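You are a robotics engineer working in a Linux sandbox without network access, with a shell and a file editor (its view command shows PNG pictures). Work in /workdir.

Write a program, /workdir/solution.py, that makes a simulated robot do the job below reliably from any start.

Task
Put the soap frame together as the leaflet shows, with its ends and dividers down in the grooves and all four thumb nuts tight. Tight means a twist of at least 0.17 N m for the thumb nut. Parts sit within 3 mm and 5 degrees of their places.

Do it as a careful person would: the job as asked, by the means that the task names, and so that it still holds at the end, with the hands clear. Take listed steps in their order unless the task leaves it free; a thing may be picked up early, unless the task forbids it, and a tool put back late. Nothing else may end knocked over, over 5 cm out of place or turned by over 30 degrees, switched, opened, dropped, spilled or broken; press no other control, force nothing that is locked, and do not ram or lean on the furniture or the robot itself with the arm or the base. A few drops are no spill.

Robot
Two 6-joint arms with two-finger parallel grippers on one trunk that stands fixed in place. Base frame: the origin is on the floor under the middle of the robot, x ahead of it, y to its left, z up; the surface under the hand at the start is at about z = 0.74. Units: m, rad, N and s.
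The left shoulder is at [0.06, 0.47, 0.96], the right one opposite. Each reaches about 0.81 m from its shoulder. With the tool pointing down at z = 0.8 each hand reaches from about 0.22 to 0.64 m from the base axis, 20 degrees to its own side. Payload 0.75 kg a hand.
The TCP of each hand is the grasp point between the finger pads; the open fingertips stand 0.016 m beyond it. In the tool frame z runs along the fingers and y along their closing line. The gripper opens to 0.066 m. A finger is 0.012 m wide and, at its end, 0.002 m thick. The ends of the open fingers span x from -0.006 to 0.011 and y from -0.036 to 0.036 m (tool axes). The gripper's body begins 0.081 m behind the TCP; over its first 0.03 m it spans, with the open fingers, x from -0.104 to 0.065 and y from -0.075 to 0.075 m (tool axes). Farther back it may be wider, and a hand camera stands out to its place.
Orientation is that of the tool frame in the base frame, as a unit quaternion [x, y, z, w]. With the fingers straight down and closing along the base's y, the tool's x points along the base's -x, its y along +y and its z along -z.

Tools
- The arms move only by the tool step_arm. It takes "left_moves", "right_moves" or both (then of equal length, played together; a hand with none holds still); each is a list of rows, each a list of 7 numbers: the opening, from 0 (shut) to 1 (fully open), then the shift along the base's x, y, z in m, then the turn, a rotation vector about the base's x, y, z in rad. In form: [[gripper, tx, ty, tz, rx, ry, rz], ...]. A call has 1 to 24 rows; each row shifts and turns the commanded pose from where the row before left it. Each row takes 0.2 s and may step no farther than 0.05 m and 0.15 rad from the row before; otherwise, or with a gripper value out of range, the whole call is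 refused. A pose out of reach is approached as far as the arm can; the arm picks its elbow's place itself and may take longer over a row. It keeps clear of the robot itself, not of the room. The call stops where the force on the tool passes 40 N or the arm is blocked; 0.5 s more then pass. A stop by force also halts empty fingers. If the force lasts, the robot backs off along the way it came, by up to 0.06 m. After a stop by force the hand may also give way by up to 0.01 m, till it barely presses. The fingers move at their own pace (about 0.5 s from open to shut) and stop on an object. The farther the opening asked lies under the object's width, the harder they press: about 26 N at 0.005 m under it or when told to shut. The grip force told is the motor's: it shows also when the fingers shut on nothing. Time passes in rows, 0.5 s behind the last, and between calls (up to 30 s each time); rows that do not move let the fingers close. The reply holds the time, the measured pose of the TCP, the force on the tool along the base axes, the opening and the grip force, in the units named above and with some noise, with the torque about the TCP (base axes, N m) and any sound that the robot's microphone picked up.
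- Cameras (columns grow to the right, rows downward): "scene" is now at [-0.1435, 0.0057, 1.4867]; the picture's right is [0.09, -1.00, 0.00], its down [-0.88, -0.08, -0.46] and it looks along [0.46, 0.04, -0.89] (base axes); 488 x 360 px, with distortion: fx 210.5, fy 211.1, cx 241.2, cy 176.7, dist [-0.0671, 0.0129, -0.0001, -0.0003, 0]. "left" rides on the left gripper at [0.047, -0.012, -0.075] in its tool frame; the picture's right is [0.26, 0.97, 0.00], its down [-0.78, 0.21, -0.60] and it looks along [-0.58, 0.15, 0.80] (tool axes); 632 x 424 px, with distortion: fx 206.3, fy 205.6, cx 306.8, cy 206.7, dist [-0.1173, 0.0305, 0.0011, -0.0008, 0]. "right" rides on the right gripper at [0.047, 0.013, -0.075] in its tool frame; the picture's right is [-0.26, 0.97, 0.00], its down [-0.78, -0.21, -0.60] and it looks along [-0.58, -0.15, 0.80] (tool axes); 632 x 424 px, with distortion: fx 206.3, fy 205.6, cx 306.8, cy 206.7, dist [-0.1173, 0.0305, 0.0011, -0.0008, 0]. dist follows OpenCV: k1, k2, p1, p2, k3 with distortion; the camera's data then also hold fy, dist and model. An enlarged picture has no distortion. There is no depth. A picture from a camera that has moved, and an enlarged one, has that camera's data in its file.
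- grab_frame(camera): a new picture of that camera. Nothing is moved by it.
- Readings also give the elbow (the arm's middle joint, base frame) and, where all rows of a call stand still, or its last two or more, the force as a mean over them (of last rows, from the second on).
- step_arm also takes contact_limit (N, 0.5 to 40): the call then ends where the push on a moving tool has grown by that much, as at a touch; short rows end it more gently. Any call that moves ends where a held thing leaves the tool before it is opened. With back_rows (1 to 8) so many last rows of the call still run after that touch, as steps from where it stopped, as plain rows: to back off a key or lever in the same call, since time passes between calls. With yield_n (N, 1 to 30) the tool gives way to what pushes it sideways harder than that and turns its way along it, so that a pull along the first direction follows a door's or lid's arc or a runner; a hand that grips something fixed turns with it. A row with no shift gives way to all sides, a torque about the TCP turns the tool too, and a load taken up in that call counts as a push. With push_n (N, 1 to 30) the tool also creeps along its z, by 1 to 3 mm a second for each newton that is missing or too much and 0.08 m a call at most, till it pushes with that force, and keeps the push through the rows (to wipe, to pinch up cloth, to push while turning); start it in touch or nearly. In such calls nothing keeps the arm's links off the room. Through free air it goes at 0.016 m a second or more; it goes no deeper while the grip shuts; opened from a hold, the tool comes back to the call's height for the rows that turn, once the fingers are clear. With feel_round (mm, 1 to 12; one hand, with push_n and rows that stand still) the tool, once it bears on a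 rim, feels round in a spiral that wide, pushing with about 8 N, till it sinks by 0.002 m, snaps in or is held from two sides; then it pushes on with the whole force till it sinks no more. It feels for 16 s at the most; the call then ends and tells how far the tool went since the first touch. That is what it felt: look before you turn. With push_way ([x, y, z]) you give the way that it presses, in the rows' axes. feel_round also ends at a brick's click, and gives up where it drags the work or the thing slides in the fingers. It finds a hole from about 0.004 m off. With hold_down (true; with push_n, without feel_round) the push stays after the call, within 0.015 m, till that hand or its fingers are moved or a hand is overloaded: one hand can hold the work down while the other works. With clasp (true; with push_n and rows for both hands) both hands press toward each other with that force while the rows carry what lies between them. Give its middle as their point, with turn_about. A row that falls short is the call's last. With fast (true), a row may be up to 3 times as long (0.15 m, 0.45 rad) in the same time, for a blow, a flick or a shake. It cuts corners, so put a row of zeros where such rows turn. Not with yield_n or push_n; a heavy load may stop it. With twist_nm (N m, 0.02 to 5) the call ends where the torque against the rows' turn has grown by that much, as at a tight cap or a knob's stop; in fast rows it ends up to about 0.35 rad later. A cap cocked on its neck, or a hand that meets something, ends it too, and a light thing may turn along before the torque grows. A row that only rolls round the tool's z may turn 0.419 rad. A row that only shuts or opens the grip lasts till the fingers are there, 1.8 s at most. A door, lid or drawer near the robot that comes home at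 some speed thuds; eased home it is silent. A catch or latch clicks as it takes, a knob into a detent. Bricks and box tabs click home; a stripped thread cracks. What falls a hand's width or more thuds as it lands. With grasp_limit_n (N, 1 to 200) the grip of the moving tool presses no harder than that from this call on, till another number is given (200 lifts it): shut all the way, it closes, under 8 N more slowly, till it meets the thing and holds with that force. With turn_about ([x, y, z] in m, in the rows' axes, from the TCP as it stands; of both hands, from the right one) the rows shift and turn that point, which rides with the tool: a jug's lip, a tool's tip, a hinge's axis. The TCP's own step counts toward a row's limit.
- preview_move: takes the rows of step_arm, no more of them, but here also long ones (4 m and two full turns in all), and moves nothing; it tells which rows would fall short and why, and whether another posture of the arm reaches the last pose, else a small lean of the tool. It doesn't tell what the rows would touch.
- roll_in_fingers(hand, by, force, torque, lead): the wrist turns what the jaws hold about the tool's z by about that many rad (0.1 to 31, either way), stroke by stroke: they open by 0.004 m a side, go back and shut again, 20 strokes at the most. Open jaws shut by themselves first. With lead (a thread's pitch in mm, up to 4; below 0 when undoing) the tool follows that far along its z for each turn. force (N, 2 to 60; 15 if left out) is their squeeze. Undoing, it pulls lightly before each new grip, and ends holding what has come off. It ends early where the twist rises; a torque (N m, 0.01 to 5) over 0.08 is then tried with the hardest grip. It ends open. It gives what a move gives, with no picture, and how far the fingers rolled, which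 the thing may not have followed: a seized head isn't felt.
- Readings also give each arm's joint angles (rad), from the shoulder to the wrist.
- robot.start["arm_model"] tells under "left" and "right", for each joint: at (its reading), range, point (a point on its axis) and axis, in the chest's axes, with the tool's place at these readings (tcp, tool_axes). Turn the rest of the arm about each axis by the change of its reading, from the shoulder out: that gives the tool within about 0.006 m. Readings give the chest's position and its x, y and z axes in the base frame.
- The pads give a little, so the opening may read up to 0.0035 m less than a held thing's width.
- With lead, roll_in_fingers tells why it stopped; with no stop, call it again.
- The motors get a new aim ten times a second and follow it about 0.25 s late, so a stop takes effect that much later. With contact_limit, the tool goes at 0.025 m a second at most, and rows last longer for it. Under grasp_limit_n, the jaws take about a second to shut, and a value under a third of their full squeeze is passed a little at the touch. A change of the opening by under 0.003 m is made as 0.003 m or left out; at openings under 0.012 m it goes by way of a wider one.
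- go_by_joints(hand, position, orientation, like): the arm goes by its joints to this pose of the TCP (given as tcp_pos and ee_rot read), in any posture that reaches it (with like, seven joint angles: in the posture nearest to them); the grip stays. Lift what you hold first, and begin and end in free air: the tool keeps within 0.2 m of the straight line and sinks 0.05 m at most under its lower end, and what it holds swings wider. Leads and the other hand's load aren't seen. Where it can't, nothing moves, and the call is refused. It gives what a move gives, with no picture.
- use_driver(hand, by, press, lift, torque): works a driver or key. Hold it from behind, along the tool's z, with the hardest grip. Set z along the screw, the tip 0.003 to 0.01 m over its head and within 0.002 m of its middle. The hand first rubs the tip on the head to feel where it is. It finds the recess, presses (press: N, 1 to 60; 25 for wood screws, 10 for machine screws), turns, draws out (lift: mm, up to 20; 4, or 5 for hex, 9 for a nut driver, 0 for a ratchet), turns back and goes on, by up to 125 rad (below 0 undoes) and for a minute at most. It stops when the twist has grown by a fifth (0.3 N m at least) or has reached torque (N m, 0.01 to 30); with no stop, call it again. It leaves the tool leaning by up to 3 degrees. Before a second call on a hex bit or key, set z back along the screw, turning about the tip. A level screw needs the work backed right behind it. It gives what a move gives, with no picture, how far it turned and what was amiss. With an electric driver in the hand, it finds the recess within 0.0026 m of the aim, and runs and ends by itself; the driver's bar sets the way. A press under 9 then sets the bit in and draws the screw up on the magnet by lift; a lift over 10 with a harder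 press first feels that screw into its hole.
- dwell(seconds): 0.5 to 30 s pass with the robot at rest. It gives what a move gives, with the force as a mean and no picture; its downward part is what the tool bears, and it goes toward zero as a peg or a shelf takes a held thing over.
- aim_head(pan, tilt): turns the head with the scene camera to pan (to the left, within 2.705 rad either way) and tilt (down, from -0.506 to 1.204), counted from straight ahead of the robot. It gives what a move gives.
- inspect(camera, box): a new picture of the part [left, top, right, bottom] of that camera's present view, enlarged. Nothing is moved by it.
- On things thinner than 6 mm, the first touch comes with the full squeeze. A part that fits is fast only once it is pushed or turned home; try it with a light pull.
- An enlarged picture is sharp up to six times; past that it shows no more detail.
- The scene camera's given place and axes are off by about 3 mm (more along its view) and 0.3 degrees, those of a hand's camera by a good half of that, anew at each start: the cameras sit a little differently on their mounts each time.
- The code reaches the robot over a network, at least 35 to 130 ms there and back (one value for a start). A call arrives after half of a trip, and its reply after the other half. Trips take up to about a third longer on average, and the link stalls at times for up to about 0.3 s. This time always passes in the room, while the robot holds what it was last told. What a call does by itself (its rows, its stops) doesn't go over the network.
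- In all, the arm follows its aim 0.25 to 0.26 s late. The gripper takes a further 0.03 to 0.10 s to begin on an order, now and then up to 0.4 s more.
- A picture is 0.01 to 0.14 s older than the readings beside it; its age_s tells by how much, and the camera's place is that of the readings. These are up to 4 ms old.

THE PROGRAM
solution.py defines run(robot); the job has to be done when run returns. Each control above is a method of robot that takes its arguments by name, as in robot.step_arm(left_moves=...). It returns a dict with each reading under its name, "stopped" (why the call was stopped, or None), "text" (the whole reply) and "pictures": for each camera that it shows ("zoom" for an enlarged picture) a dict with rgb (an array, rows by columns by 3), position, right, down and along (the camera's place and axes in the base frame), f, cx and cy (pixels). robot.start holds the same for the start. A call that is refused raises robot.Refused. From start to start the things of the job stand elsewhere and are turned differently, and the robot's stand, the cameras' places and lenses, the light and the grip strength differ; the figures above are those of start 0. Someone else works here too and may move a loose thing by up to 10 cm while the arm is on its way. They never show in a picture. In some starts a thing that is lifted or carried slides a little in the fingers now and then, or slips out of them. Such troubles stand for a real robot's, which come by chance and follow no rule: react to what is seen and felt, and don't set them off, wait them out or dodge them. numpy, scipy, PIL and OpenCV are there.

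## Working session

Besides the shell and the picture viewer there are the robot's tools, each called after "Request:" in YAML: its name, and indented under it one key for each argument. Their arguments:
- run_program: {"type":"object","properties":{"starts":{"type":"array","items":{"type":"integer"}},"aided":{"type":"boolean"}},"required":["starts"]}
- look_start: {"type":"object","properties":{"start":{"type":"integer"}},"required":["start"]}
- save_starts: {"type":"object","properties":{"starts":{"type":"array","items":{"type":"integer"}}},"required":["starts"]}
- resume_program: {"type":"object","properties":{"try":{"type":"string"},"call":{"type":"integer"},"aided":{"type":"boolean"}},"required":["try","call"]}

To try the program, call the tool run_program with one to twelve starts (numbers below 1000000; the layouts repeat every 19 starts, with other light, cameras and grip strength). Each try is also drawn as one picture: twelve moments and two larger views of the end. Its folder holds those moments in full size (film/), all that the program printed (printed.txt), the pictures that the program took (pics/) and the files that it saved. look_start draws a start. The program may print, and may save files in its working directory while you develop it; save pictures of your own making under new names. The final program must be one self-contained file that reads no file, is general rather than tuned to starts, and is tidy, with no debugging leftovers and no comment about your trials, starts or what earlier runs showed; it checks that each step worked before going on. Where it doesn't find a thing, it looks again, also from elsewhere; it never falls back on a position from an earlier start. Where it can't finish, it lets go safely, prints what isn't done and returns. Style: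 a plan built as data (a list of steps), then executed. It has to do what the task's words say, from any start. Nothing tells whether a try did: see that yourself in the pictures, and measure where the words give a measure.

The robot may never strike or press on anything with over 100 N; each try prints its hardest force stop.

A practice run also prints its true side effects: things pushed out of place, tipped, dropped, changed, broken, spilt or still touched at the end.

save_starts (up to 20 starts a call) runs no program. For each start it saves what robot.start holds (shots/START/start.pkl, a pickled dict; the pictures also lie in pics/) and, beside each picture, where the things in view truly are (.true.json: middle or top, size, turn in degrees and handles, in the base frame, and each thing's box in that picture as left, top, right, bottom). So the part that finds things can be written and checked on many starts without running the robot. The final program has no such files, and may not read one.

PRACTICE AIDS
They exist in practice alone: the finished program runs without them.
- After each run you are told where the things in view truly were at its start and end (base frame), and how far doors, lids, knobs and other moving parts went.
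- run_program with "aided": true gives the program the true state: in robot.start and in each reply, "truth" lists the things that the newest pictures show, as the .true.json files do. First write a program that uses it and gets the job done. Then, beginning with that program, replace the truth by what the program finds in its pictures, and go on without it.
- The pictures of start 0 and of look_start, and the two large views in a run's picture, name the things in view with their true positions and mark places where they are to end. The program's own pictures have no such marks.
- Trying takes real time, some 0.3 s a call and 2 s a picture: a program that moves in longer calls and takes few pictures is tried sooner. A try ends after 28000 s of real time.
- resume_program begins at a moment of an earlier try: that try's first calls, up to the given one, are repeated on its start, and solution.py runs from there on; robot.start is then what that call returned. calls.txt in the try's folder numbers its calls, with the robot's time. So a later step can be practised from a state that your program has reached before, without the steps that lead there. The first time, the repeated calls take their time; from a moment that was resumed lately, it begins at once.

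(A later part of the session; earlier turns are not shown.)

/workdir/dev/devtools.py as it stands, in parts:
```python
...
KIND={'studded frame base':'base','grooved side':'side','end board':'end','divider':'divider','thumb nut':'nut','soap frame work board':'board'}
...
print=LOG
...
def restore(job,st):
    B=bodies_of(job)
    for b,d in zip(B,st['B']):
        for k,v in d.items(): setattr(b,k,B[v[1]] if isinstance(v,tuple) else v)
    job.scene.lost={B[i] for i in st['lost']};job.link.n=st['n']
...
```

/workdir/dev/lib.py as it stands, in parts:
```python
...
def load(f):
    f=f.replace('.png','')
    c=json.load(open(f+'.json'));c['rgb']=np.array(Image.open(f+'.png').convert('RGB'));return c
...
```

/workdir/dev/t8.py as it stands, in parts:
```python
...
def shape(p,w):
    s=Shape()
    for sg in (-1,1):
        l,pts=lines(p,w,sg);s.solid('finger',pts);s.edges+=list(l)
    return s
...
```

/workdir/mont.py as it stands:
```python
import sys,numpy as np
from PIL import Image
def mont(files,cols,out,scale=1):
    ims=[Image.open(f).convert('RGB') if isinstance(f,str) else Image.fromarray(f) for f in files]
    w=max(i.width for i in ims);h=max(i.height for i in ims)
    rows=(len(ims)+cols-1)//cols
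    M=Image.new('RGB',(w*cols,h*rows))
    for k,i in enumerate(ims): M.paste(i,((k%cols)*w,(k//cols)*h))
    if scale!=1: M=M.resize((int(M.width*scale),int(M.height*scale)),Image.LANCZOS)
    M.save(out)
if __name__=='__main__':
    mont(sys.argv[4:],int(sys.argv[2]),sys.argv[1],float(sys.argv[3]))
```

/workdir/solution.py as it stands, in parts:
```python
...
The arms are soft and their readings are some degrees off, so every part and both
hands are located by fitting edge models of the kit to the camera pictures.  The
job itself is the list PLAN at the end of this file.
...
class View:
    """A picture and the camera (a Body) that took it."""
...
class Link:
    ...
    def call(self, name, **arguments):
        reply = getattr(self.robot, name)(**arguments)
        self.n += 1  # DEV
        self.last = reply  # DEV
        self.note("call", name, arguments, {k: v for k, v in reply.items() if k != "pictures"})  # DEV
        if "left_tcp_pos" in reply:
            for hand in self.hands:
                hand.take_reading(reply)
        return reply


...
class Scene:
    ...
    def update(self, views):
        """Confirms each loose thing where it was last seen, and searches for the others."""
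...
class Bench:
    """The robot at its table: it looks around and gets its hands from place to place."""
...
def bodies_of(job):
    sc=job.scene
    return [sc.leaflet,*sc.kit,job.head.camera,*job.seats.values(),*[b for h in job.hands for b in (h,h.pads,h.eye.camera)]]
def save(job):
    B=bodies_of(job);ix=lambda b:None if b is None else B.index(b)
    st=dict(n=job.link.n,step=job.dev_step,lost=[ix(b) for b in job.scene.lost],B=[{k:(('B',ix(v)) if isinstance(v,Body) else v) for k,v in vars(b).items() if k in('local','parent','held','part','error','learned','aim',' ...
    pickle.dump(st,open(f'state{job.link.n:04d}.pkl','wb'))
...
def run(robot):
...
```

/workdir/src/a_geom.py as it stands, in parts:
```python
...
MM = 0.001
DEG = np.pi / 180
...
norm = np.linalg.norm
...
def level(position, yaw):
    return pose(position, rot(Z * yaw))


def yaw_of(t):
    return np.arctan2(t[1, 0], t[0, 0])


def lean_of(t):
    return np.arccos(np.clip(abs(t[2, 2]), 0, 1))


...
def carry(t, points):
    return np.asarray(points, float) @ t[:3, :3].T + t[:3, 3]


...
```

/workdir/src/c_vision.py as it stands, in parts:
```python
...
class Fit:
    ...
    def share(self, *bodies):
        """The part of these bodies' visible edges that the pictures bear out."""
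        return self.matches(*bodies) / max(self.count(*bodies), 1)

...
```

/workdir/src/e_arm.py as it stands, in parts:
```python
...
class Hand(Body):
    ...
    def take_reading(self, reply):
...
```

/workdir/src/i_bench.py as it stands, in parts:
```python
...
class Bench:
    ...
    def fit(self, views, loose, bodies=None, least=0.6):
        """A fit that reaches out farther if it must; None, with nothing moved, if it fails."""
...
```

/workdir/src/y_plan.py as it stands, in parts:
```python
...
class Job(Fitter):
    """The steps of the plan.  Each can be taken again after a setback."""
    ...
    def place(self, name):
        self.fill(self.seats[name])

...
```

```bash
cd /workdir && cat runs/015_start17/detail.txt | cut -c1-150 | tr -s ' ' | head -70; ls runs/015_start17 | head -80 | tr '\n' ' '
```

```text
== 0 find_kit call 0 real 0 cpu 1
8 find_kit : the work board is not to be seen
left error [-8.9 6.8 3.8 -3.5 1.7 -0.1] 0.98
right error [ 5. 5.9 1.3 2.2 -1.7 1.6] 0.98
16 survey lost [] leaflet [815.2 112. ] -102
bo[469.8 188.3 749. ]y-90t0s1.00 ba[443. 225.8 749. ]y162t0s0.95 si[445.1 502.9 749. ]y94t0s0.99 si[530.3 496.1 749. ]y-106t0s1.00 nu[353.9 69.2 749
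22 survey lost [] leaflet [815.2 112. ] -102
bo[469.8 188.3 749. ]y-90t0s0.99 ba[443. 225.8 749. ]y162t0s0.94 si[445. 503. 749.]y94t0s0.98 si[530.3 496.1 749. ]y-106t0s1.00 nu[354. 69.3 749. ]
== 1 place first side call 22 real 27 cpu 13
22 t0 pick left 1 (0,0)
24 look l derr [10.6 -2.7 -3.6 0.2 0.6 1.8] sh 0.95 side:0.92
26 look l derr [-0.1 0.6 0.1 0.1 -0.2 0.4] sh 0.97 side:0.96
33 t37 insert left 0 (-1,0)
37 look l derr [-5.6 2.4 1.3 -0.5 -0.3 -0.6] sh 0.95 pads:[-0.2 0.4 0.1 0.5 0. 0.2]0.92
41 look l derr [ 0.6 0.3 0. 0.1 -0. 0.2] sh 0.93 pads:[-0.2 0.4 0.1 0.5 -0. 0.2]0.90
45 settled in 3 [-1. 0.1 76.3 0.4 0.2 -0. ] sunk [ 1.1 -0.3 68.3 0.2 -0.8 -0.2]
48 look l derr [-0.4 0.1 -0.2 0.1 0.1 0.1] sh 0.93 pads:[-0.2 0.4 0.2 0.3 -0.8 0.2]0.90
48 seen [ 0.7 -0.7 68. -0.1 0. -0. ]
49 down [-1.8 -0. 50.1 -0. 0. 0.1]
50 down [-5.7 0. 42.3 -0.2 0.9 -0.2]
54 look l derr [-0. 0. 0.1 0.1 -0. 0.2] sh 0.92 pads:[ 2.1 0.4 -6.1 0.1 3.5 -0.1]0.87
55 down [-5.7 1.1 45.3 0.4 1.9 -0.1]
59 look l derr [-0.1 0.9 -1. 0.3 0. 0.1] sh 0.92 pads:[ 3.3 0.3 -10.4 -0.3 8.7 -0.3]0.89
60 down [-1.7 -0. 31.8 -0.3 -0.5 -0. ]
61 down [-1.5 1.4 13.4 1.2 -0.2 -0.1]
62 down [-1. 0.9 -0.8 0.6 -1.3 -0.2]
== 2 place second side call 66 real 80 cpu 16
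66 t64 pick left 1 (0,0)
68 look l derr [ 4.6 -4.6 -0.1 -0.1 0.2 0.2] sh 0.98 side:0.98
70 look l derr [-0.6 1. -0.2 0.2 -0.2 0.3] sh 1.00 side:1.00
77 t78 insert left 0 (0,0)
81 look l derr [-5.1 3. 1.7 -0.7 -0. -1.5] sh 0.88 pads:[ 0.1 0.4 -0.2 -0.4 0.2 0.2]0.86
85 look l derr [ 0. 0.3 -1.1 0.1 0.2 0.5] sh 0.88 pads:[ 0.1 0.4 -0.1 -0.3 0.2 0.2]0.85
90 settled in 4 [ 0.9 -0.4 76.4 -0.3 -0.6 0. ] sunk [-0.1 0.1 68.9 -0. 0.1 -0.1]
93 look l derr [ 0.1 -0. 0.5 0. -0.2 -0. ] sh 0.87 pads:[ 0. 0.4 -0.2 -0.3 0.2 0.2]0.86
93 seen [ 0.1 -0.1 69.4 -0.2 0. -0.2]
94 down [ 0.8 -0.6 51.9 -0.3 -0.2 -0.3]
95 down [ 0. -0.9 33.7 -0.3 0.1 -0.4]
96 down [ 0.3 -1.1 16.2 -0.2 0.1 -0.5]
97 down [ 1.2 -1.1 0.5 -0.2 0. -0.5]
== 3 place first end call 101 real 120 cpu 18
101 t100 pick left 2 (0,0)
103 look l derr [-3.7 0.9 2.4 -0.3 0.4 -0.8] sh 0.96 end:1.00
105 look l derr [-0.5 0.1 -1.6 0.1 0. 0.4] sh 0.94 end:1.00
110 t114 insert left 1 (2,-0)
114 look l derr [ 3.8 0.3 0.7 -0.2 -0.2 -0.2] sh 0.83 side:0.95 side:0.87 pads:[ 9. 0.6 3.9 -0.3 4.3 -0.3]0.74
118 look l derr [ 0.5 -1. 0.6 0.1 -0.1 -0. ] sh 0.83 side:0.95 side:0.83 pads:[ 9.1 0.9 5.3 -0.2 4.2 -0.5]0.64
127 settled in 8 [ 0.2 0.5 62.1 0.1 0.4 -0.1] sunk [ 0.2 -0.7 54.3 -0.5 0.6 0. ]
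130 look l derr [-0.2 0.1 0.1 -0.3 -0. -0.1] sh 0.83 side:0.91 side:0.86 pads:[19. 0.9 5.1 0.1 10.8 -1.2]0.71
130 seen [-15. -1.3 54.4 -0.8 6.9 0.6]
135 look l derr [ 1. 0.5 0.9 0. 0.1 -0.3] sh 0.83 side:0.94 side:0.84 pads:[21.5 1. 6.5 0.5 12.1 -1.7]0.60
144 settled in 8 [ 0.9 -0.5 59.4 0.1 -0. 0.1] sunk [ 0.8 -0. 54.8 -0.4 -0. 0.1]
147 place first end: the end is not seen where it was thought to be
156 survey lost [] leaflet [815.2 112. ] -102
bo[469.8 188.3 749. ]y-90t0s1.00 ba[442.7 225.8 749. ]y162t0s0.96 nu[354. 69.3 749. ]y-38t0s1.00 nu[ 577.5 -200.4 749. ]y120t0s0.97 nu[592.2 -65.3 
156 t0 insert left 3 (21,-12)
160 place first end: the end is not seen where it was thought to be
169 survey lost [] leaflet [815.2 112. ] -102
bo[469.8 188.3 749. ]y-90t0s1.00 ba[442.6 225.7 749. ]y162t0s0.97 nu[354. 69.3 749. ]y-38t0s1.00 nu[ 577.4 -200.4 749. ]y120t0s0.95 nu[592.1 -65.3 
169 t0 insert left 2 (21,-12)
173 place first end: the end is not seen where it was thought to be
182 survey lost [] leaflet [815.2 112. ] -102
bo[469.8 188.3 749. ]y-90t0s1.00 ba[442.7 225.7 749. ]y162t0s0.98 nu[354. 69.2 749. ]y-38t0s1.00 nu[ 577.5 -200.4 749. ]y120t0s0.93 nu[592.1 -65.3 
182 t0 insert left 2 (21,-12)
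186 place first end: the end is not seen where it was thought to be
195 survey lost [] leaflet [815.2 112. ] -102
bo[469.8 188.3 749. ]y-90t0s1.00 ba[442.8 225.7 749. ]y162t0s0.98 nu[354. 69.3 749. ]y-38t0s1.00 nu[ 577.4 -200.4 749. ]y120t0s0.93 nu[592.1 -65.3 
195 t0 insert left 2 (21,-12)
199 place first end: the end is not seen where it was thought to be
208 survey lost [] leaflet [815.2 112. ] -102
bad147.jpg bad160.jpg bad173.jpg bad186.jpg bad199.jpg bad212.jpg calls.txt detail.txt film film.png fit0024.jpg fit0026.jpg fit0037.jpg fit0041.jpg fit0048.jpg fit0054.jpg fit0059.jpg fit0068.jpg fit0070.jpg fit0081.jpg fit0085.jpg fit0093.jpg fit0103.jpg fit0105.jpg fit0114.jpg fit0118.jpg fit0130.jpg fit0135.jpg log.pkl pics printed.txt solution.py start.pkl state0000.pkl state0022.pkl state0033.pkl state0066.pkl state0077.pkl state0101.pkl state0110.pkl state0156.pkl state0169.pkl state0182.pkl state0195.pkl state0208.pkl state0212.pkl survey0016.jpg survey0022.jpg survey0156.jpg survey0169.jpg survey0182.jpg survey0195.jpg survey0208.jpg 
```

View /workdir/runs/015_start17/fit0114.jpg

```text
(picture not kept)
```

```bash
cd /workdir && ls runs/015_start17/pics | wc -l; ls runs/015_start17/pics | tr '\n' ' ' | cut -c1-1500; sed -n 105,120p runs/015_start17/calls.txt | cut -c1-160; du -sh runs; df -h /workdir | tail -1
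```

```text
224
000_left.json 000_left.png 000_right.json 000_right.png 000_scene.json 000_scene.png 004_zoom.json 004_zoom.png 005_zoom.json 005_zoom.png 006_zoom.json 006_zoom.png 007_zoom.json 007_zoom.png 008_zoom.json 008_zoom.png 009_zoom.json 009_zoom.png 010_zoom.json 010_zoom.png 011_zoom.json 011_zoom.png 012_zoom.json 012_zoom.png 013_zoom.json 013_zoom.png 015_zoom.json 015_zoom.png 016_zoom.json 016_zoom.png 017_zoom.json 017_zoom.png 020_zoom.json 020_zoom.png 021_zoom.json 021_zoom.png 022_zoom.json 022_zoom.png 023_zoom.json 023_zoom.png 024_zoom.json 024_zoom.png 025_zoom.json 025_zoom.png 027_left.json 027_left.png 030_left.json 030_left.png 041_zoom.json 041_zoom.png 042_zoom.json 042_zoom.png 043_left.json 043_left.png 045_zoom.json 045_zoom.png 046_zoom.json 046_zoom.png 047_left.json 047_left.png 053_zoom.json 053_zoom.png 054_zoom.json 054_zoom.png 055_left.json 055_left.png 060_zoom.json 060_zoom.png 061_zoom.json 061_zoom.png 062_left.json 062_left.png 065_zoom.json 065_zoom.png 066_zoom.json 066_zoom.png 067_left.json 067_left.png 079_left.json 079_left.png 081_left.json 081_left.png 092_zoom.json 092_zoom.png 093_zoom.json 093_zoom.png 094_left.json 094_left.png 096_zoom.json 096_zoom.png 097_zoom.json 097_zoom.png 098_left.json 098_left.png 105_zoom.json 105_zoom.png 106_zoom.json 106_zoom.png 107_left.json 107_left.png 120_left.json 120_left.png 122_left.json 122_left.png 130_zoom.json 130_zoom.png 131_zoom.json 131_zoom.png 132_left.json 132_left.png 135_zoom.js
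105 107.4 s grab_frame
106 109.2 s step_arm
107 110.3 s step_arm
108 111.1 s step_arm
109 112.5 s step_arm
110 114.0 s step_arm
111 116.9 s step_arm
112 117.0 s inspect
113 117.1 s inspect
114 117.2 s grab_frame
115 119.0 s step_arm
116 119.3 s inspect
117 119.4 s inspect
118 119.6 s grab_frame
119 121.0 s step_arm
120 121.9 s step_arm
378M	runs
/dev/vda        252G  1.8G   80G   3% /
```

```bash
cd /workdir && cat runs/015_start12/detail.txt | cut -c1-150 | tr -s ' ' | sed 's/derr \[[^]]*\]//; s/side:0\.[0-9]* //g' | grep -v '^bo\[' | sed -n 4,175p
```

```text
10 survey lost [] leaflet [751.9 209.2] -86
== 1 place first side call 10 real 18 cpu 9
10 t17 pick left 1 (0,0)
12 look l  sh 0.99 side:0.99
14 look l  sh 0.93 side:0.91
22 t31 insert left 0 (-0,-0)
27 look l  sh 0.92 pads:[ 0.1 0.4 -0.3 0.4 0.2 0.2]0.94
31 look l  sh 0.92 pads:[ 0.1 0.4 -0.3 0.4 0.2 0.2]0.93
37 settled in 5 [-0.5 -0.6 76. -0.5 -0.1 -0.2] sunk [ 0.6 0.8 69.1 0.3 -0.5 -0.2]
40 look l  sh 0.90 pads:[ 0.1 0.4 -0.3 0.3 0.2 0.2]0.90
40 seen [ 0.9 0.9 69. 0.4 -0.6 -0.3]
41 down [-0.6 0.3 49.6 -0.1 0.1 -0.1]
42 down [-0.6 0.3 30.5 -0.1 0.1 -0.2]
43 down [-0.8 0.4 11.2 -0.1 0.1 -0.4]
44 down [-0.8 -0.3 -0.1 -0.1 0.1 -0.4]
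== 2 place second side call 48 real 56 cpu 11
48 t55 pick left 1 (0,0)
51 look l  sh 0.91 side:0.97
53 look l  sh 0.90 side:0.94
58 t70 insert left 1 (0,0)
65 look l  sh 0.91 pads:[-0.2 0.4 -1.2 1. 0.2 0.1]0.89
69 look l  sh 0.90 pads:[-0.2 0.4 -1.3 1. 0.2 0.1]0.89
73 settled in 3 [ 0.5 0.9 76.5 0.7 -0.2 0.1] sunk [-0.8 -0.6 67.8 -0.1 0.4 -0.1]
76 look l  sh 0.90 pads:[-0.2 0.4 -1.3 0.9 0.1 0.1]0.89
76 seen [-0.9 -0.6 68.1 -0.1 0.3 0.1]
77 down [ 0.4 -0. 48.1 -0.2 0.2 -0.1]
78 down [ 0.6 -0.1 28.3 -0.1 0.1 -0.2]
79 down [ 1. -0.6 8.2 -0.3 0.1 -0.3]
80 down [ 0.6 -0.3 -0.2 -0.1 0.1 -0.3]
== 3 place first end call 84 real 100 cpu 13
84 t96 pick left 1 (0,0)
86 look l  sh 0.96 end:1.00
88 look l  sh 0.95 end:1.00
94 t109 insert left 1 (-0,0)
98 look l  sh 0.94 pads:[ 0.5 0.8 1. 0.7 -0.3 0.2]0.84
102 look l  sh 0.93 pads:[ 0.5 0.8 1.4 0.7 -0.2 0.3]0.86
109 settled in 6 [ 0.7 -1. 64.6 -0.3 -0.1 0.1] sunk [-2.1 0.7 53.7 0.3 1.2 0.1]
112 look l  sh 0.92 pads:[0.4 1. 2.7 0.6 0.4 0.2]0.94
112 seen [-1.6 0.9 52.5 0.4 2. 0.3]
113 down [ 0.5 -0.5 32.4 0.1 0.4 0.2]
114 down [ 0.2 -0.2 11.7 0.1 0.4 0.1]
115 down [ 0.4 -0.4 -2. -0. 0.2 0.1]
== 4 place second end call 119 real 138 cpu 16
119 t128 pick left 2 (0,0)
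123 look l  sh 0.92 end:0.98
125 look l  sh 0.94 end:0.93
132 t145 insert left 1 (0,-0)
136 look l  sh 0.94 pads:[-0.7 0.6 0.8 0. 0.1 0.3]0.91
140 look l  sh 0.94 pads:[-0.7 0.6 1.1 0. -0. 0.3]0.88
144 settled in 3 [ 1.3 -0.3 63.8 -0.2 -0.7 0.1] sunk [-1.5 0. 54.6 -0. 0.6 -0.1]
147 look l  sh 0.95 pads:[-0.7 0.8 1.9 0. 0.6 0.3]0.92
147 seen [-1.3 0.1 53.8 0.1 1.4 0.2]
148 down [-0.3 -0.4 33.2 0.1 0.1 -0.3]
149 down [-0.4 -0.8 12.6 -0. 0.1 -0.3]
150 down [-0.3 -0.6 -2.1 -0. 0.1 -0.3]
== 5 place first divider call 154 real 180 cpu 19
154 t165 pick left 2 (0,12)
156 look l  sh 0.92 divider:0.95
158 look l  sh 0.89 divider:0.81
167 t182 insert left 1 (-2,12)
173 look l  sh 0.91 pads:[ 0.1 0.5 0. -0. -0.9 -0.2]0.97
177 look l  sh 0.90 pads:[ 0. 0.5 0.2 0.1 -0.9 -0.2]0.97
179 settled in 1 [ 1.1 -0.5 63.5 -0.1 -0.1 0.1] sunk [-0.9 0.8 53.7 0.2 0.9 -0. ]
182 look l  sh 0.87 pads:[-0. 0.6 0.6 0.2 -0.6 -0.3]0.88
182 seen [-0.7 0.8 53.1 0.3 1.2 0.4]
183 down [ 1.5 -0.2 32.3 -0.2 0. 0.2]
184 down [ 0.7 -0.4 11.8 -0.1 0. 0.1]
185 down [ 0.9 -0.4 -2.2 -0.1 0. 0.1]
== 6 place second divider call 189 real 226 cpu 23
189 t203 pick right 12 (-28,-48)
192 look r  sh 0.85 divider:0.98
194 look r  sh 0.85 divider:0.91
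201 t223 hand_over right 8 (10,12)
204 look r  sh 0.94 pads:[-1.1 0.4 -1.3 1.3 -0.1 -0.1]0.88
206 look l  sh 0.91 hand:0.66 pads:[-1. 0.4 -1.1 1.2 0.1 -0.1]0.66
210 look l  sh 0.90 hand:0.61 pads:[-1. 0.4 -1.1 1.1 0.4 -0. ]0.61
217 t244 insert left 2 (9,12)
224 look l  sh 0.87 pads:[-0.6 0.8 1.2 0.5 -2.1 0.1]0.92
228 look l  sh 0.86 pads:[-0.7 0.8 0.8 0.5 -2.1 0. ]0.87
234 settled in 5 [ 1.2 -1.1 66. -0.1 -0.5 0.2] sunk [-1.8 -0.4 55.2 0.3 0.8 0.2]
237 look l  sh 0.86 pads:[-0.7 0.8 0.8 0.5 -2.1 0. ]0.90
237 seen [-1.9 -0.3 55.4 0.2 0.8 0.3]
238 down [ 7. 0.2 43.6 -0.5 -1.2 0.4]
239 down [ 9.8 -0.1 35.3 -0.9 -1.9 0.5]
240 down [ 9.8 -0.4 33.4 -0.9 -2. 0.5]
244 place second divider: the divider is not seen where it was thought to be
253 survey lost [] leaflet [751.9 209.2] -86
253 t0 insert left 2 (9,14)
257 look l  sh 0.87 pads:[-4.2 0.8 -0.6 0.4 21.5 0.1]0.71
261 look l  sh 0.85 pads:[-3.1 0.5 -0.3 -0. 25.1 -0.2]0.80
263 settled in 1 [ 0.8 -0.6 64.1 -0.2 -0.1 0. ] sunk [-1. 0.7 54. 0.6 0.9 0.1]
266 look l  sh 0.84 pads:[-3. 0.5 -0.5 0. 25.2 -0.2]0.80
266 seen [-1.1 0.9 54.4 0.6 0.8 0.3]
267 down [ 1.2 -0.1 34. 0.2 -0.1 -0.1]
268 down [ 0.6 0.6 13.3 0.1 -0.1 0. ]
269 down [ 0.5 0.7 -1.9 0.2 -0. 0.4]
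== 7 place third divider call 273 real 351 cpu 32
273 t295 pick right 13 (-28,-48)
276 look r  sh 0.86 divider:1.00
278 look r  sh 0.86 divider:0.92
283 t313 hand_over right 8 (0,24)
286 look r  sh 0.92 pads:[-0.6 0.3 0.2 0.4 -0.5 -0.6]0.90
288 look l  sh 0.91 hand:0.71 pads:[-0.5 0.3 0.4 0.4 -0.3 -0.7]0.71
290 look l  sh 0.95 hand:0.98 pads:[-0.5 0.3 0.4 0.3 -0.3 -0.6]0.98
298 t331 insert left 2 (0,24)
305 look l  sh 0.86 pads:[-2.6 0.6 -0.1 0. -0.2 -0.1]0.87
309 look l  sh 0.88 pads:[-2.4 0.7 -0.1 -0. 0.1 -0.2]0.92
311 settled in 1 [ 1.2 -0.2 64.5 0.1 -0.3 0.1] sunk [-0.4 0.4 57. 0.4 0.4 0.1]
314 look l  sh 0.87 pads:[-2.4 0.7 0.4 0.1 0.2 -0.2]0.88
314 seen [-0.6 0.3 57.1 0.3 0.5 0.2]
315 down [ 0.3 -0.1 36.6 0.1 0.2 0.1]
316 down [ 0.6 -0.1 16.3 0.1 0.1 0.2]
317 down [ 1.3 -0.1 -1.2 0. -0.1 0.1]
== 8 place first nut call 321 real 419 cpu 37
321 t355 pick left 3 (-1,-20)
327 look l  sh 0.91 nut:0.78
331 look l  sh 0.91 nut:0.80
336 t370 insert left 1 (-1,-20)
340 look l  sh 0.84 pads:[ 0.4 0.2 -0.1 0.7 0.4 -0.3]0.68
344 look l  sh 0.79 pads:[ 0.4 0.2 -0. 0.8 0.4 -0.4]0.66
347 settled in 2 [ 0.8 1. 19.5 0.5 -0.8 -0.5] sunk [-1.1 -0.9 8.7 -0.7 -0.3 -0.6]
350 look l  sh 0.76 pads:[ 0.4 0.2 -0.1 1. 0.8 -0.6]0.64
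350 seen [-1.3 -0.8 8.5 -1. -0. -0.6]
```

```bash
cd /workdir && cat > dev/tr.py <<'E'
import pickle,sys,numpy as np
log=pickle.load(open(f'runs/{sys.argv[1]}/log.pkl','rb'))
calls={e[0]:e for e in log if e[1]=='call'}
pat=sys.argv[2]
for n in map(int,sys.argv[3:]):
    r=calls[n][4]
    tr=r.get('truth')
    if not tr: print(n,calls[n][2],'no truth');continue
    b=[t for t in tr if 'base' in t['name']]
    for t in tr:
        if pat in t['name']:
            s=''
            if b:
                a=np.radians(b[0]['yaw']);d=np.array(t['centre'])-b[0]['centre']
                s=np.round([1000*(d[0]*np.cos(a)+d[1]*np.sin(a)),1000*(-d[0]*np.sin(a)+d[1]*np.cos(a)),t['yaw']-b[0]['yaw']],1)
            print(n,calls[n][2],s,{k:v for k,v in t.items() if k not in('box','boxes','name','handles')})
E
python3 dev/tr.py 015_start12 divider 235 236 237 238 | cut -c1-260
```

```text
235 inspect [-46.7   0.7  -1. ] {'centre': [0.404, 0.191, 0.799], 'size': [0.004, 0.078, 0.06], 'yaw': 80.0, 'tilt': 0, 'foot_top_z': [0.769, 0.829]}
235 inspect [  -1.3    1.8 -180. ] {'centre': [0.41, 0.236, 0.858], 'size': [0.004, 0.078, 0.06], 'yaw': -99.0, 'tilt': 3, 'foot_top_z': [0.826, 0.889]}
235 inspect [-367.6  -18.7 -171. ] {'centre': [0.373, -0.129, 0.779], 'size': [0.004, 0.078, 0.06], 'yaw': -90.0, 'tilt': 0, 'foot_top_z': [0.749, 0.809]}
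236 inspect [-46.7   0.7  -1. ] {'centre': [0.404, 0.191, 0.799], 'size': [0.004, 0.078, 0.06], 'yaw': 80.0, 'tilt': 0, 'foot_top_z': [0.769, 0.829]}
236 inspect [  -1.3    1.8 -180. ] {'centre': [0.41, 0.236, 0.857], 'size': [0.004, 0.078, 0.06], 'yaw': -99.0, 'tilt': 3, 'foot_top_z': [0.826, 0.889]}
236 inspect [-367.6  -18.7 -171. ] {'centre': [0.373, -0.129, 0.779], 'size': [0.004, 0.078, 0.06], 'yaw': -90.0, 'tilt': 0, 'foot_top_z': [0.749, 0.809]}
237 grab_frame [-46.7   0.7  -1. ] {'centre': [0.404, 0.191, 0.799], 'size': [0.004, 0.078, 0.06], 'yaw': 80.0, 'tilt': 0, 'foot_top_z': [0.769, 0.829]}
237 grab_frame [  -1.3    1.8 -180. ] {'centre': [0.41, 0.236, 0.857], 'size': [0.004, 0.078, 0.06], 'yaw': -99.0, 'tilt': 3, 'foot_top_z': [0.826, 0.889]}
237 grab_frame [-367.6  -18.7 -171. ] {'centre': [0.373, -0.129, 0.779], 'size': [0.004, 0.078, 0.06], 'yaw': -90.0, 'tilt': 0, 'foot_top_z': [0.749, 0.809]}
238 step_arm [-46.7   0.7  -1. ] {'centre': [0.404, 0.191, 0.799], 'size': [0.004, 0.078, 0.06], 'yaw': 80.0, 'tilt': 0, 'foot_top_z': [0.769, 0.829]}
238 step_arm [  -0.5   -3.1 -180. ] {'centre': [0.415, 0.236, 0.849], 'size': [0.004, 0.078, 0.06], 'yaw': -99.0, 'tilt': 15, 'foot_top_z': [0.81, 0.887]}
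238 step_arm [-367.6  -18.7 -171. ] {'centre': [0.373, -0.129, 0.779], 'size': [0.004, 0.078, 0.06], 'yaw': -90.0, 'tilt': 0, 'foot_top_z': [0.749, 0.809]}
```

View /workdir/runs/015_start12/fit0237.jpg

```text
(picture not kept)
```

```bash
cd /workdir && cat > dev/replay_old.py <<'E'
# replays a run's own solution.py on its logged replies and stores one snapshot for each look
import sys,pickle,glob,json,os,importlib.util,numpy as np,cv2
name=sys.argv[1];d=f'/workdir/runs/{name}/'
spec=importlib.util.spec_from_file_location('s',d+'solution.py');S=importlib.util.module_from_spec(spec);spec.loader.exec_module(S)
log=[e for e in pickle.load(open(d+'log.pkl','rb')) if e[1]=='call']
pics=sorted((p for p in glob.glob(d+'pics/*.png') if not os.path.basename(p).startswith('000')),key=lambda p:int(os.path.basename(p).split('_')[0]))
print(len(pics),sum(e[2] in('inspect','grab_frame') for e in log))
print(json.load(open(pics[0][:-3]+'json')))
E
python3 dev/replay_old.py 015_start12; cat dev/lib.py
```

```text
125 125
{'position': [-0.1404, 0.03, 1.4966], 'right': [0.4102, -0.912, 0.0], 'down': [-0.7392, -0.3325, -0.5856], 'along': [0.5341, 0.2402, -0.8106], 'f': 858.0, 'cx': 488.6, 'cy': 206.6, 'age_s': 0.142}
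import glob,json,pickle,sys,time
from PIL import Image
sys.path.insert(0,'/workdir')
from mont import mont
for f in sorted(glob.glob('/workdir/src/[a-y]_*.py')): exec(compile(open(f).read(),f,'exec'))
np.set_printoptions(precision=2,suppress=True,linewidth=200)
def load(f):
    f=f.replace('.png','')
    c=json.load(open(f+'.json'));c['rgb']=np.array(Image.open(f+'.png').convert('RGB'));return c
def show(t): return np.r_[t[:3]/MM,t[3:]/DEG]
def draw(fit,k=2):
    out=[];i=0
    for e in fit.sets:
        im=cv2.resize(e.view.rgb.clip(0,255).astype('u1'),None,fx=k,fy=k,interpolation=cv2.INTER_CUBIC)
        for p in e.pixels:
            cv2.circle(im,tuple(int(v) for v in ((p+0.5)*k-0.5)*16),16,(0,255,0) if fit.matched[i] else (255,0,0),-1,cv2.LINE_AA,4);i+=1
        out.append(im)
    return out
KIND={'studded frame base':'base','grooved side':'side','end board':'end','divider':'divider','thumb nut':'nut','soap frame work board':'board'}
def truth_bodies(s):
    T={}
    for c in ['scene','left','right']:
        for t in json.load(open(f'/workdir/shots/{s%19}/pics/000_{c}.true.json'))['things']: T[(t['name'],tuple(t['centre']))]=t
    B=[]
    for t in T.values():
        k=KIND.get(t['name'])
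        if k: B.append(Body(k,level([*t['centre'][:2],BOARD_Z if k=='board' else t['foot_top_z'][0]],(t['yaw']+(90 if k in('end','divider') else 0))*DEG)))
    return B
```

```bash
cd /workdir && mkdir -p /workdir/looks && cat > dev/replay_old.py <<'E'
# replays a run's own solution.py on its logged replies and stores one snapshot for each look
import sys,pickle,glob,json,os,importlib.util,numpy as np,cv2
name=sys.argv[1];d=f'/workdir/runs/{name}/'
spec=importlib.util.spec_from_file_location('s',d+'solution.py');S=importlib.util.module_from_spec(spec);spec.loader.exec_module(S)
log=[e for e in pickle.load(open(d+'log.pkl','rb')) if e[1]=='call']
pics=sorted((p for p in glob.glob(d+'pics/*.png') if not os.path.basename(p).startswith('000')),key=lambda p:int(os.path.basename(p).split('_')[0]))
class R:
    start=pickle.load(open(d+'start.pkl','rb'));i=0;k=0
    def __getattr__(s,n):
        def f(**a):
            e=log[s.i];s.i+=1
            assert e[2]==n,(e[0],e[2],n)
            r=dict(e[4])
            if n in('inspect','grab_frame'):
                p=json.load(open(pics[s.k][:-3]+'json'));p['rgb']=cv2.imread(pics[s.k])[...,::-1].copy();p['file']=pics[s.k];s.k+=1
                r['pictures']={'zoom' if n=='inspect' else a['camera']:p}
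            if 'left_tcp_pos' in r: s.reading={k:v for k,v in r.items() if k!='pictures'}
            return r
        return f
robot=R()
vi=S.View.__init__
def vinit(self,p,c): vi(self,p,c);self.file=p.get('file')
S.View.__init__=vinit
look=S.Bench.look
def snap(self,hand,views=(),doubt=1.0,loose=None):
    B=S.bodies_of(self);S.save(self)
    st=pickle.load(open(f'state{self.link.n:04d}.pkl','rb'))
    st.update(run=name,reading=robot.reading,hand=B.index(hand),views=[(v.file,B.index(v.camera)) for v in views],wide=pics[robot.k],doubt=doubt,loose={B.index(b):a for b,a in (loose or {}).items()},truth=log[robot.i][4].get('truth'))
    pickle.dump(st,open(f'/workdir/looks/{name}_{self.link.n+1:04d}.pkl','wb'))
    return look(self,hand,views,doubt,loose)
S.Bench.look=snap;S.draw=lambda *a:None
os.makedirs('/tmp/rp'+name,exist_ok=True);os.chdir('/tmp/rp'+name)
S.run(robot)
E
export OMP_NUM_THREADS=1; (python3 dev/replay_old.py 015_start12 &  python3 dev/replay_old.py 015_start17; python3 dev/replay_old.py 015_start4; wait) 2>&1 | tail -20; ls looks | wc -l
```

```text
GAVE UP at 3 ('first end',)
real 26 cpu 26
real 37 cpu 37
GAVE UP at 3 ('first end',)
real 33 cpu 33
120
```

```bash
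cd /workdir && cat > dev/lk.py <<'E'
# helper: restore a look snapshot with the present sources
exec(open('/workdir/dev/lib.py').read())
import builtins,os
os.makedirs('/tmp/lk',exist_ok=True);os.chdir('/tmp/lk')
exec(open('/workdir/dev/devtools.py').read());print=builtins.print
class Stub:
    def __init__(s,start): s.start=start
    def grab_frame(s,camera): return {'pictures':{camera:load(s.wide)}}
JOBS={}
def open_look(f):
    st=pickle.load(open(f,'rb'))
    if st['run'] not in JOBS: JOBS[st['run']]=Job(Stub(pickle.load(open(f"/workdir/runs/{st['run']}/start.pkl",'rb'))))
    job=JOBS[st['run']];restore(job,st);job.dev_step=0
    for h in job.hands: h.take_reading(st['reading'])
    B=bodies_of(job);job.link.robot.wide=st['wide']
    return job,st,(B[st['hand']],[View(load(f),B[c]) for f,c in st['views']],st['doubt'],{B[i]:a for i,a in st['loose'].items()})
def versus(job,st,part):
    c=carry(part.pose,part.shape.middle);base=job.scene.base
    T=[t for t in st['truth'] if KIND.get(t['name'])==part.kind];b=[t for t in st['truth'] if 'base' in t['name']]
    t=min(T,key=lambda t:norm(t['centre']-c))
    d=c-t['centre']
    if b: d[:2]-=base.place[:2]-b[0]['centre'][:2]
    return np.r_[d@level((0,0,0),yaw_of(part.pose))[:3,:3]/MM,lean_of(part.pose)/DEG,t['tilt']]
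E
cat > dev/t20.py <<'E'
exec(open('/workdir/dev/lk.py').read())
Bench.dev_look=lambda *a:None
R={}
for f in sorted(glob.glob('/workdir/looks/'+sys.argv[1]+'*.pkl')):
    job,st,args=open_look(f);h=args[0]
    if not h.held: continue
    b=versus(job,st,h.held);t=time.time()
    try: fit=job.look(*args);s='%.2f'%fit.share(h.held)
    except Setback as e: s='fail'
    v=versus(job,st,h.held)
    if len(sys.argv)>2: print(f[-16:-4],h.held.kind[:3],b[:4],'->',v,s,'%.1fs'%(time.time()-t))
    if s!='fail': R.setdefault((st['run'],h.held.kind),[]).append(np.r_[v[:3],v[3]-v[4]])
for k,v in R.items():
    v=np.array(v);g=abs(v[:,:3]).max(1)<4
    print(k,len(v),'bad',(~g).sum(),'mean',v[g].mean(0) if g.any() else '','sd',v[g].std(0) if g.any() else '')
E
OMP_NUM_THREADS=1 python3 dev/t20.py 015 v | tr -s ' '
```

```text
start12_0027 sid [ 2.1 -1.2 -0.8 0.5] -> [-0. -0.7 0.3 0.5 0. ] 0.94 0.4s
start12_0031 sid [ 0.2 -0.8 0.2 0.5] -> [ 0.1 -0.4 0.1 0.5 1. ] 0.93 0.4s
start12_0040 sid [0.4 0.2 1.1 0.6] -> [0.5 0.2 1. 0.7 1. ] 0.90 0.4s
start12_0065 sid [-4.5 2.1 -0.6 0.4] -> [ 0.6 -0.5 0. 0.8 1. ] 0.89 0.5s
start12_0069 sid [ 1. -0.2 0.7 0.1] -> [ 0.9 -0.1 0.6 0.1 0. ] 0.89 0.5s
start12_0076 sid [ 0.4 0.1 -0.2 0.4] -> [0.3 0.2 0.1 0.4 0. ] 0.89 0.5s
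start12_0098 end [ 1.1 -0.6 0.9 0.1] -> [ 0.1 0.1 -0.9 0.8 1. ] 0.84 0.7s
start12_0102 end [ 0.2 0.2 -1.5 0.3] -> [ 0.4 0.5 -2.1 0.2 0. ] 0.86 0.7s
start12_0112 end [ 0.4 1. -2.3 1.2] -> [ 1.2 1.2 -3.5 2. 1. ] 0.94 0.7s
start12_0136 end [ 0.8 -0. 0.9 0.5] -> [ 0.4 1. -0.9 0.4 1. ] 0.91 0.6s
start12_0140 end [-0.4 0.6 -1.2 0.2] -> [-0.7 1. -1.4 0.2 0. ] 0.88 0.6s
start12_0147 end [-0.2 1. -1.4 0.6] -> [ 0.5 1. -2.2 1.4 1. ] 0.92 0.6s
start12_0173 div [ 0.7 1. -0.8 0.3] -> [ 0.5 0.7 -0.7 0.7 1. ] 0.97 0.7s
start12_0177 div [ 0.6 -0.2 -0.6 0.2] -> [ 0.8 0.1 -1.1 0.2 1. ] 0.97 0.8s
start12_0182 div [ 1.3 0.6 -1.3 0.9] -> [ 1.5 0.5 -2. 1.3 2. ] 0.88 0.7s
start12_0204 div [12.4 -6.3 10.3 18.5] -> [-1.7 -0.6 -0.4 21.8 21. ] 0.88 0.4s
start12_0224 div [1.8 2.4 3.2 0.3] -> [ 0.4 0.9 -2.9 2.4 1. ] 0.92 0.7s
start12_0228 div [ 0.8 1.5 -2.2 0.3] -> [ 0.9 1.2 -2.8 0.2 2. ] 0.87 0.8s
start12_0237 div [ 0.5 0.8 -2.8 0.9] -> [ 0.3 0.9 -2.6 0.9 3. ] 0.90 0.8s
start12_0244 div [ 4.2 0.6 -8.8 1.9] -> [ 4.2 1.1 -8.8 2.1 25. ] fail 0.7s
start12_0257 div [ 4.5 0.7 -9.4 0.2] -> [ 2.3 1.5 -3.2 23.8 27. ] 0.71 0.8s
start12_0261 div [ 3.9 0.5 -1.1 0.3] -> [ 1.1 1.1 -1.8 3.5 4. ] 0.80 0.7s
start12_0266 div [ 0.5 0.6 -2. 1.1] -> [ 0.4 0.7 -1.6 1. 1. ] 0.80 0.7s
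start12_0286 div [10.8 -6.8 10.8 11.8] -> [-1.4 -0.7 -0.5 14.8 15. ] 0.90 0.4s
start12_0305 div [2.2 3.8 4.4 0.4] -> [ 1.7 0.9 -2. 0.4 1. ] 0.87 0.7s
start12_0309 div [ 2.1 0.8 -1.6 0.3] -> [ 1.9 0.2 -1.2 0.3 1. ] 0.92 0.7s
start12_0314 div [ 1.3 -0.2 -2. 0.6] -> [ 1.1 -0.3 -1.9 0.6 1. ] 0.88 0.7s
start12_0340 nut [-1.1 -0.4 -1.3 0.6] -> [-0.5 0.7 0.8 1.3 3. ] 0.68 0.4s
start12_0344 nut [-0.6 0.6 1.3 0.3] -> [-1.5 0.6 0.7 0.8 2. ] 0.66 0.4s
start12_0350 nut [-1.7 -0.2 1.7 0.7] -> [-1.9 0.2 1.5 1. 3. ] 0.64 0.6s
start17_0037 sid [-4.1 3.4 -1.6 0.6] -> [ 0.6 -0.3 -0.4 0.6 1. ] 0.92 0.3s
start17_0041 sid [1.2 0.2 0.2 0.2] -> [0.4 0.1 0.2 0.2 0. ] 0.90 0.3s
start17_0048 sid [ 0.1 -0.4 0.3 0.8] -> [ 0.2 -0.6 0. 0.1 0. ] 0.90 0.3s
start17_0054 sid [-3.5 -0.2 -6.7 1. ] -> [ 0.4 -0.2 -0.2 3.4 3. ] 0.87 0.3s
start17_0059 sid [-2.9 0.7 -3.5 2. ] -> [ 0.3 -0.1 -0.3 3.3 3. ] 0.89 0.3s
start17_0081 sid [ 4.9 -4.6 -2.4 0.5] -> [ 1.4 0. -0.5 0.6 1. ] 0.86 0.4s
start17_0085 sid [ 1.4 -0.5 1.1 0.3] -> [ 1.7 -0.2 -0.1 0.3 0. ] 0.85 0.4s
start17_0093 sid [ 1.7 -0.3 -1.1 0.2] -> [ 1.9 -0.4 -0.6 0.2 0. ] 0.86 0.4s
start17_0114 end [-1.3 -2.5 1.6 1.2] -> [-11. 1.3 -1.6 4.2 2. ] 0.74 0.6s
start17_0118 end [-10.8 0.2 -2.8 0.4] -> [-10.5 0.5 -3.7 0.5 4. ] 0.64 0.6s
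start17_0130 end [-10.8 0.8 -3.7 0.8] -> [-22.5 0.5 -3.9 7. 4. ] 0.71 0.7s
start17_0135 end [-21.3 0.6 -7.1 0.1] -> [-23.9 1.7 -8. 1.3 11. ] 0.60 0.6s
start17_0147 end [-23.9 1.2 -9.2 0.4] -> [-23.8 1.7 -8.9 0.2 12. ] fail 0.5s
start17_0160 end [-22.9 0.5 -5.4 1.1] -> [-22.4 0.7 -10.2 1.2 13. ] fail 0.5s
start17_0173 end [-22.9 -0.6 -5.5 0.9] -> [-22.6 0.5 -10.1 0.9 13. ] fail 0.5s
start17_0186 end [-22.9 0.9 -4.6 1. ] -> [-22.2 1.9 -9.3 0.9 13. ] fail 0.5s
start17_0199 end [-22.8 -0.5 -5. 0.9] -> [-22.4 0.6 -9.3 0.8 13. ] fail 0.5s
start17_0212 end [-22.7 -0.8 -5.4 1. ] -> [-22.6 0.5 -9.7 0.9 13. ] fail 0.5s
_start4_0026 sid [ 1.9 -1.8 -0.9 0.4] -> [0.6 0.2 0.4 0.4 1. ] 0.92 0.3s
_start4_0030 sid [-1.3 0.4 0.8 0.1] -> [-0.6 0.4 0.3 0.2 0. ] 0.93 0.3s
_start4_0039 sid [ 0.3 -0. -0.3 0.9] -> [ 0.2 0.2 -0.4 0.7 1. ] 0.93 0.3s
_start4_0064 sid [ 2.6 3.5 -0.9 0.3] -> [ 1.5 -2. -1.2 1.3 1. ] 0.93 0.4s
_start4_0068 sid [ 1.9 -1. -1. 0.6] -> [ 1.3 -1. -1.3 0.5 0. ] 0.94 0.4s
_start4_0082 sid [ 1.9 -0.9 -0.9 0.6] -> [ 1.9 -1. -0.7 0.9 1. ] 0.91 0.4s
_start4_0095 sid [ 1.5 -2.2 -1.1 0.3] -> [ 1.4 -1.9 -0.7 0.4 1. ] 0.92 0.4s
_start4_0105 sid [ 1.7 -0.7 -0.5 0.4] -> [ 1.7 -0.9 -0.5 0.5 0. ] 0.92 0.4s
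_start4_0113 sid [ 1.5 -1.2 -1. 0.7] -> [ 1.6 -1.3 -0.9 0.8 1. ] 0.92 0.4s
_start4_0121 sid [ 1.3 -1.2 -0.2 0.2] -> [ 1.4 -1.1 -0.3 0.3 0. ] 0.92 0.4s
_start4_0129 sid [ 1.2 -1.8 -0.6 0.2] -> [ 1.4 -1.7 -0.6 0.1 0. ] 0.92 0.4s
_start4_0139 sid [ 1.1 -1.5 -0.9 0. ] -> [ 1.3 -1.7 -0.8 0.6 0. ] 0.93 0.4s
_start4_0162 sid [ 0.8 -1.2 -1. 0.5] -> [ 1.4 -0.9 -1.1 0.4 1. ] 0.91 0.4s
_start4_0166 sid [ 1.3 -1.3 -1.3 0.3] -> [ 1.2 -1.4 -1.3 0.4 1. ] 0.93 0.3s
_start4_0174 sid [ 1.1 -1.1 -0.5 0.3] -> [ 1.2 -1.3 -0.8 0.6 1. ] 0.94 0.4s
_start4_0188 sid [ 1.9 -2.1 -1.2 0.1] -> [ 1.7 -1.7 -0.8 0.4 1. ] 0.95 0.4s
_start4_0196 sid [ 1.6 -1.8 -0.8 0.5] -> [ 1.3 -1.6 -1. 0.9 1. ] 0.96 0.4s
_start4_0201 sid [ 0.9 -0.6 -1.5 0.3] -> [ 1.1 -1. -1.1 0.2 0. ] 0.95 0.4s
_start4_0210 sid [ 1.8 -1.4 -0.7 0.1] -> [ 1.9 -1.3 -1. 0.2 0. ] 0.94 0.4s
_start4_0223 sid [ 1.9 -0.9 -1.1 0.2] -> [ 1.7 -1.1 -0.9 0.5 0. ] 0.94 0.4s
_start4_0232 sid [ 1.8 -1.4 -0.8 0.6] -> [ 1.5 -1. -0.9 1.4 2. ] 0.96 0.4s
_start4_0237 sid [ 0.9 -0.5 -1.1 0.2] -> [ 1.4 -1. -0.9 0.3 0. ] 0.94 0.4s
_start4_0251 sid [ 1.9 -2.3 -1.4 0.3] -> [ 1.7 -2.2 -1.2 0.5 0. ] 0.94 0.4s
_start4_0274 sid [ 0.5 -0.8 4.2 0.5] -> [ 1.3 -0.7 -0.4 0.8 1. ] 0.94 0.4s
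_start4_0278 sid [ 1.6 -1.1 -0.9 0.5] -> [ 1.2 -1. -0.8 0.6 1. ] 0.95 0.4s
_start4_0290 sid [ 2.3 -1.3 -0.2 1. ] -> [ 1.7 -1.3 -0.3 1.8 2. ] 0.96 0.4s
_start4_0295 sid [ 1.3 -0.8 -0.8 0.3] -> [ 1.7 -1.6 -0.5 0.3 1. ] 0.95 0.4s
_start4_0309 sid [ 1.6 -2. -0.9 0.4] -> [ 1.8 -1.7 -0.9 0.4 0. ] 0.95 0.4s
_start4_0317 sid [ 1.8 -1.5 4.5 0.1] -> [ 1.3 -1.3 -0.1 0.2 0. ] 0.95 0.4s
_start4_0327 sid [ 1.6 -0.4 -0.6 0.5] -> [ 1.9 -0.7 -0.5 0.5 1. ] 0.95 0.4s
_start4_0334 sid [ 0.8 -1.1 -0.6 0.2] -> [ 0.9 -0.9 -0.3 0.4 1. ] 0.96 0.4s
_start4_0348 sid [ 1.3 -0.9 4.4 0.4] -> [ 1.3 -0.8 -0.4 0.5 1. ] 0.96 0.4s
_start4_0362 sid [ 1.5 -0.4 -0.7 0.2] -> [ 1.5 -0.6 -0.8 0.3 1. ] 0.95 0.4s
_start4_0368 sid [ 1.6 -1. 0.6 0.9] -> [ 1.4 -0.7 1.9 0.6 1. ] 0.95 0.4s
_start4_0374 sid [ 0.9 -1.8 -3. 0.9] -> [ 1. -0.5 -0.4 1.3 1. ] 0.99 0.4s
_start4_0379 sid [ 1.7 -1.9 -0.9 2.5] -> [ 1.7 -1.4 -0.8 1.1 1. ] 1.00 0.4s
_start4_0384 sid [ 2.8 -2. -1.5 1.6] -> [ 2.4 -1.4 -1.5 0.2 1. ] 1.00 0.6s
_start4_0389 sid [ 2. -2.6 -6.9 2. ] -> [ 2.2 -1.3 -1.5 0.4 1. ] 1.00 0.4s
_start4_0394 sid [ 1.3 -2.8 -5.1 1.9] -> [ 1.8 -1.8 -0.9 0.8 0. ] 0.99 0.4s
_start4_0399 sid [ 2.4 -2.3 -5.1 2.2] -> [ 2.6 -0.8 -0.9 2.3 2. ] 1.00 0.5s
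('015_start12', 'side') 6 bad 0 mean [ 0.4 -0.2 0.3 0. ] sd [0.3 0.3 0.4 0.3]
('015_start12', 'end') 6 bad 0 mean [ 0.3 0.8 -1.8 0.2] sd [0.6 0.4 0.9 0.5]
('015_start12', 'divider') 14 bad 0 mean [ 0.7 0.5 -1.8 -0.7] sd [1.1 0.7 0.9 1.1]
('015_start12', 'nut') 3 bad 0 mean [-1.3 0.5 1. -1.7] sd [0.6 0.2 0.4 0.3]
('015_start17', 'side') 8 bad 0 mean [ 0.8 -0.2 -0.2 0.1] sd [0.6 0.2 0.2 0.3]
('015_start17', 'end') 4 bad 4 mean sd 
('015_start4', 'side') 40 bad 0 mean [ 1.4 -1.1 -0.7 -0.1] sd [0.5 0.6 0.6 0.5]
```

View /workdir/runs/015_start4/fit0068.jpg

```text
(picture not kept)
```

```bash
cd /workdir && cat > dev/t21.py <<'E'
exec(open('/workdir/dev/lk.py').read())
ims=[]
for f,c in (('015_start17_0114',(335,120)),('015_start12_0102',(345,110)),('015_start12_0237',(335,110))):
    st=pickle.load(open(f'/workdir/looks/{f}.pkl','rb'))
    im=load(st['views'][0][0])['rgb'];ims.append(cv2.resize(im[c[1]-55:c[1]+55,c[0]-55:c[0]+55],None,fx=4,fy=4,interpolation=cv2.INTER_CUBIC))
Image.fromarray(np.hstack(ims)).save('/tmp/a.png')
E
python3 dev/t21.py
```

```text
(no output)
```

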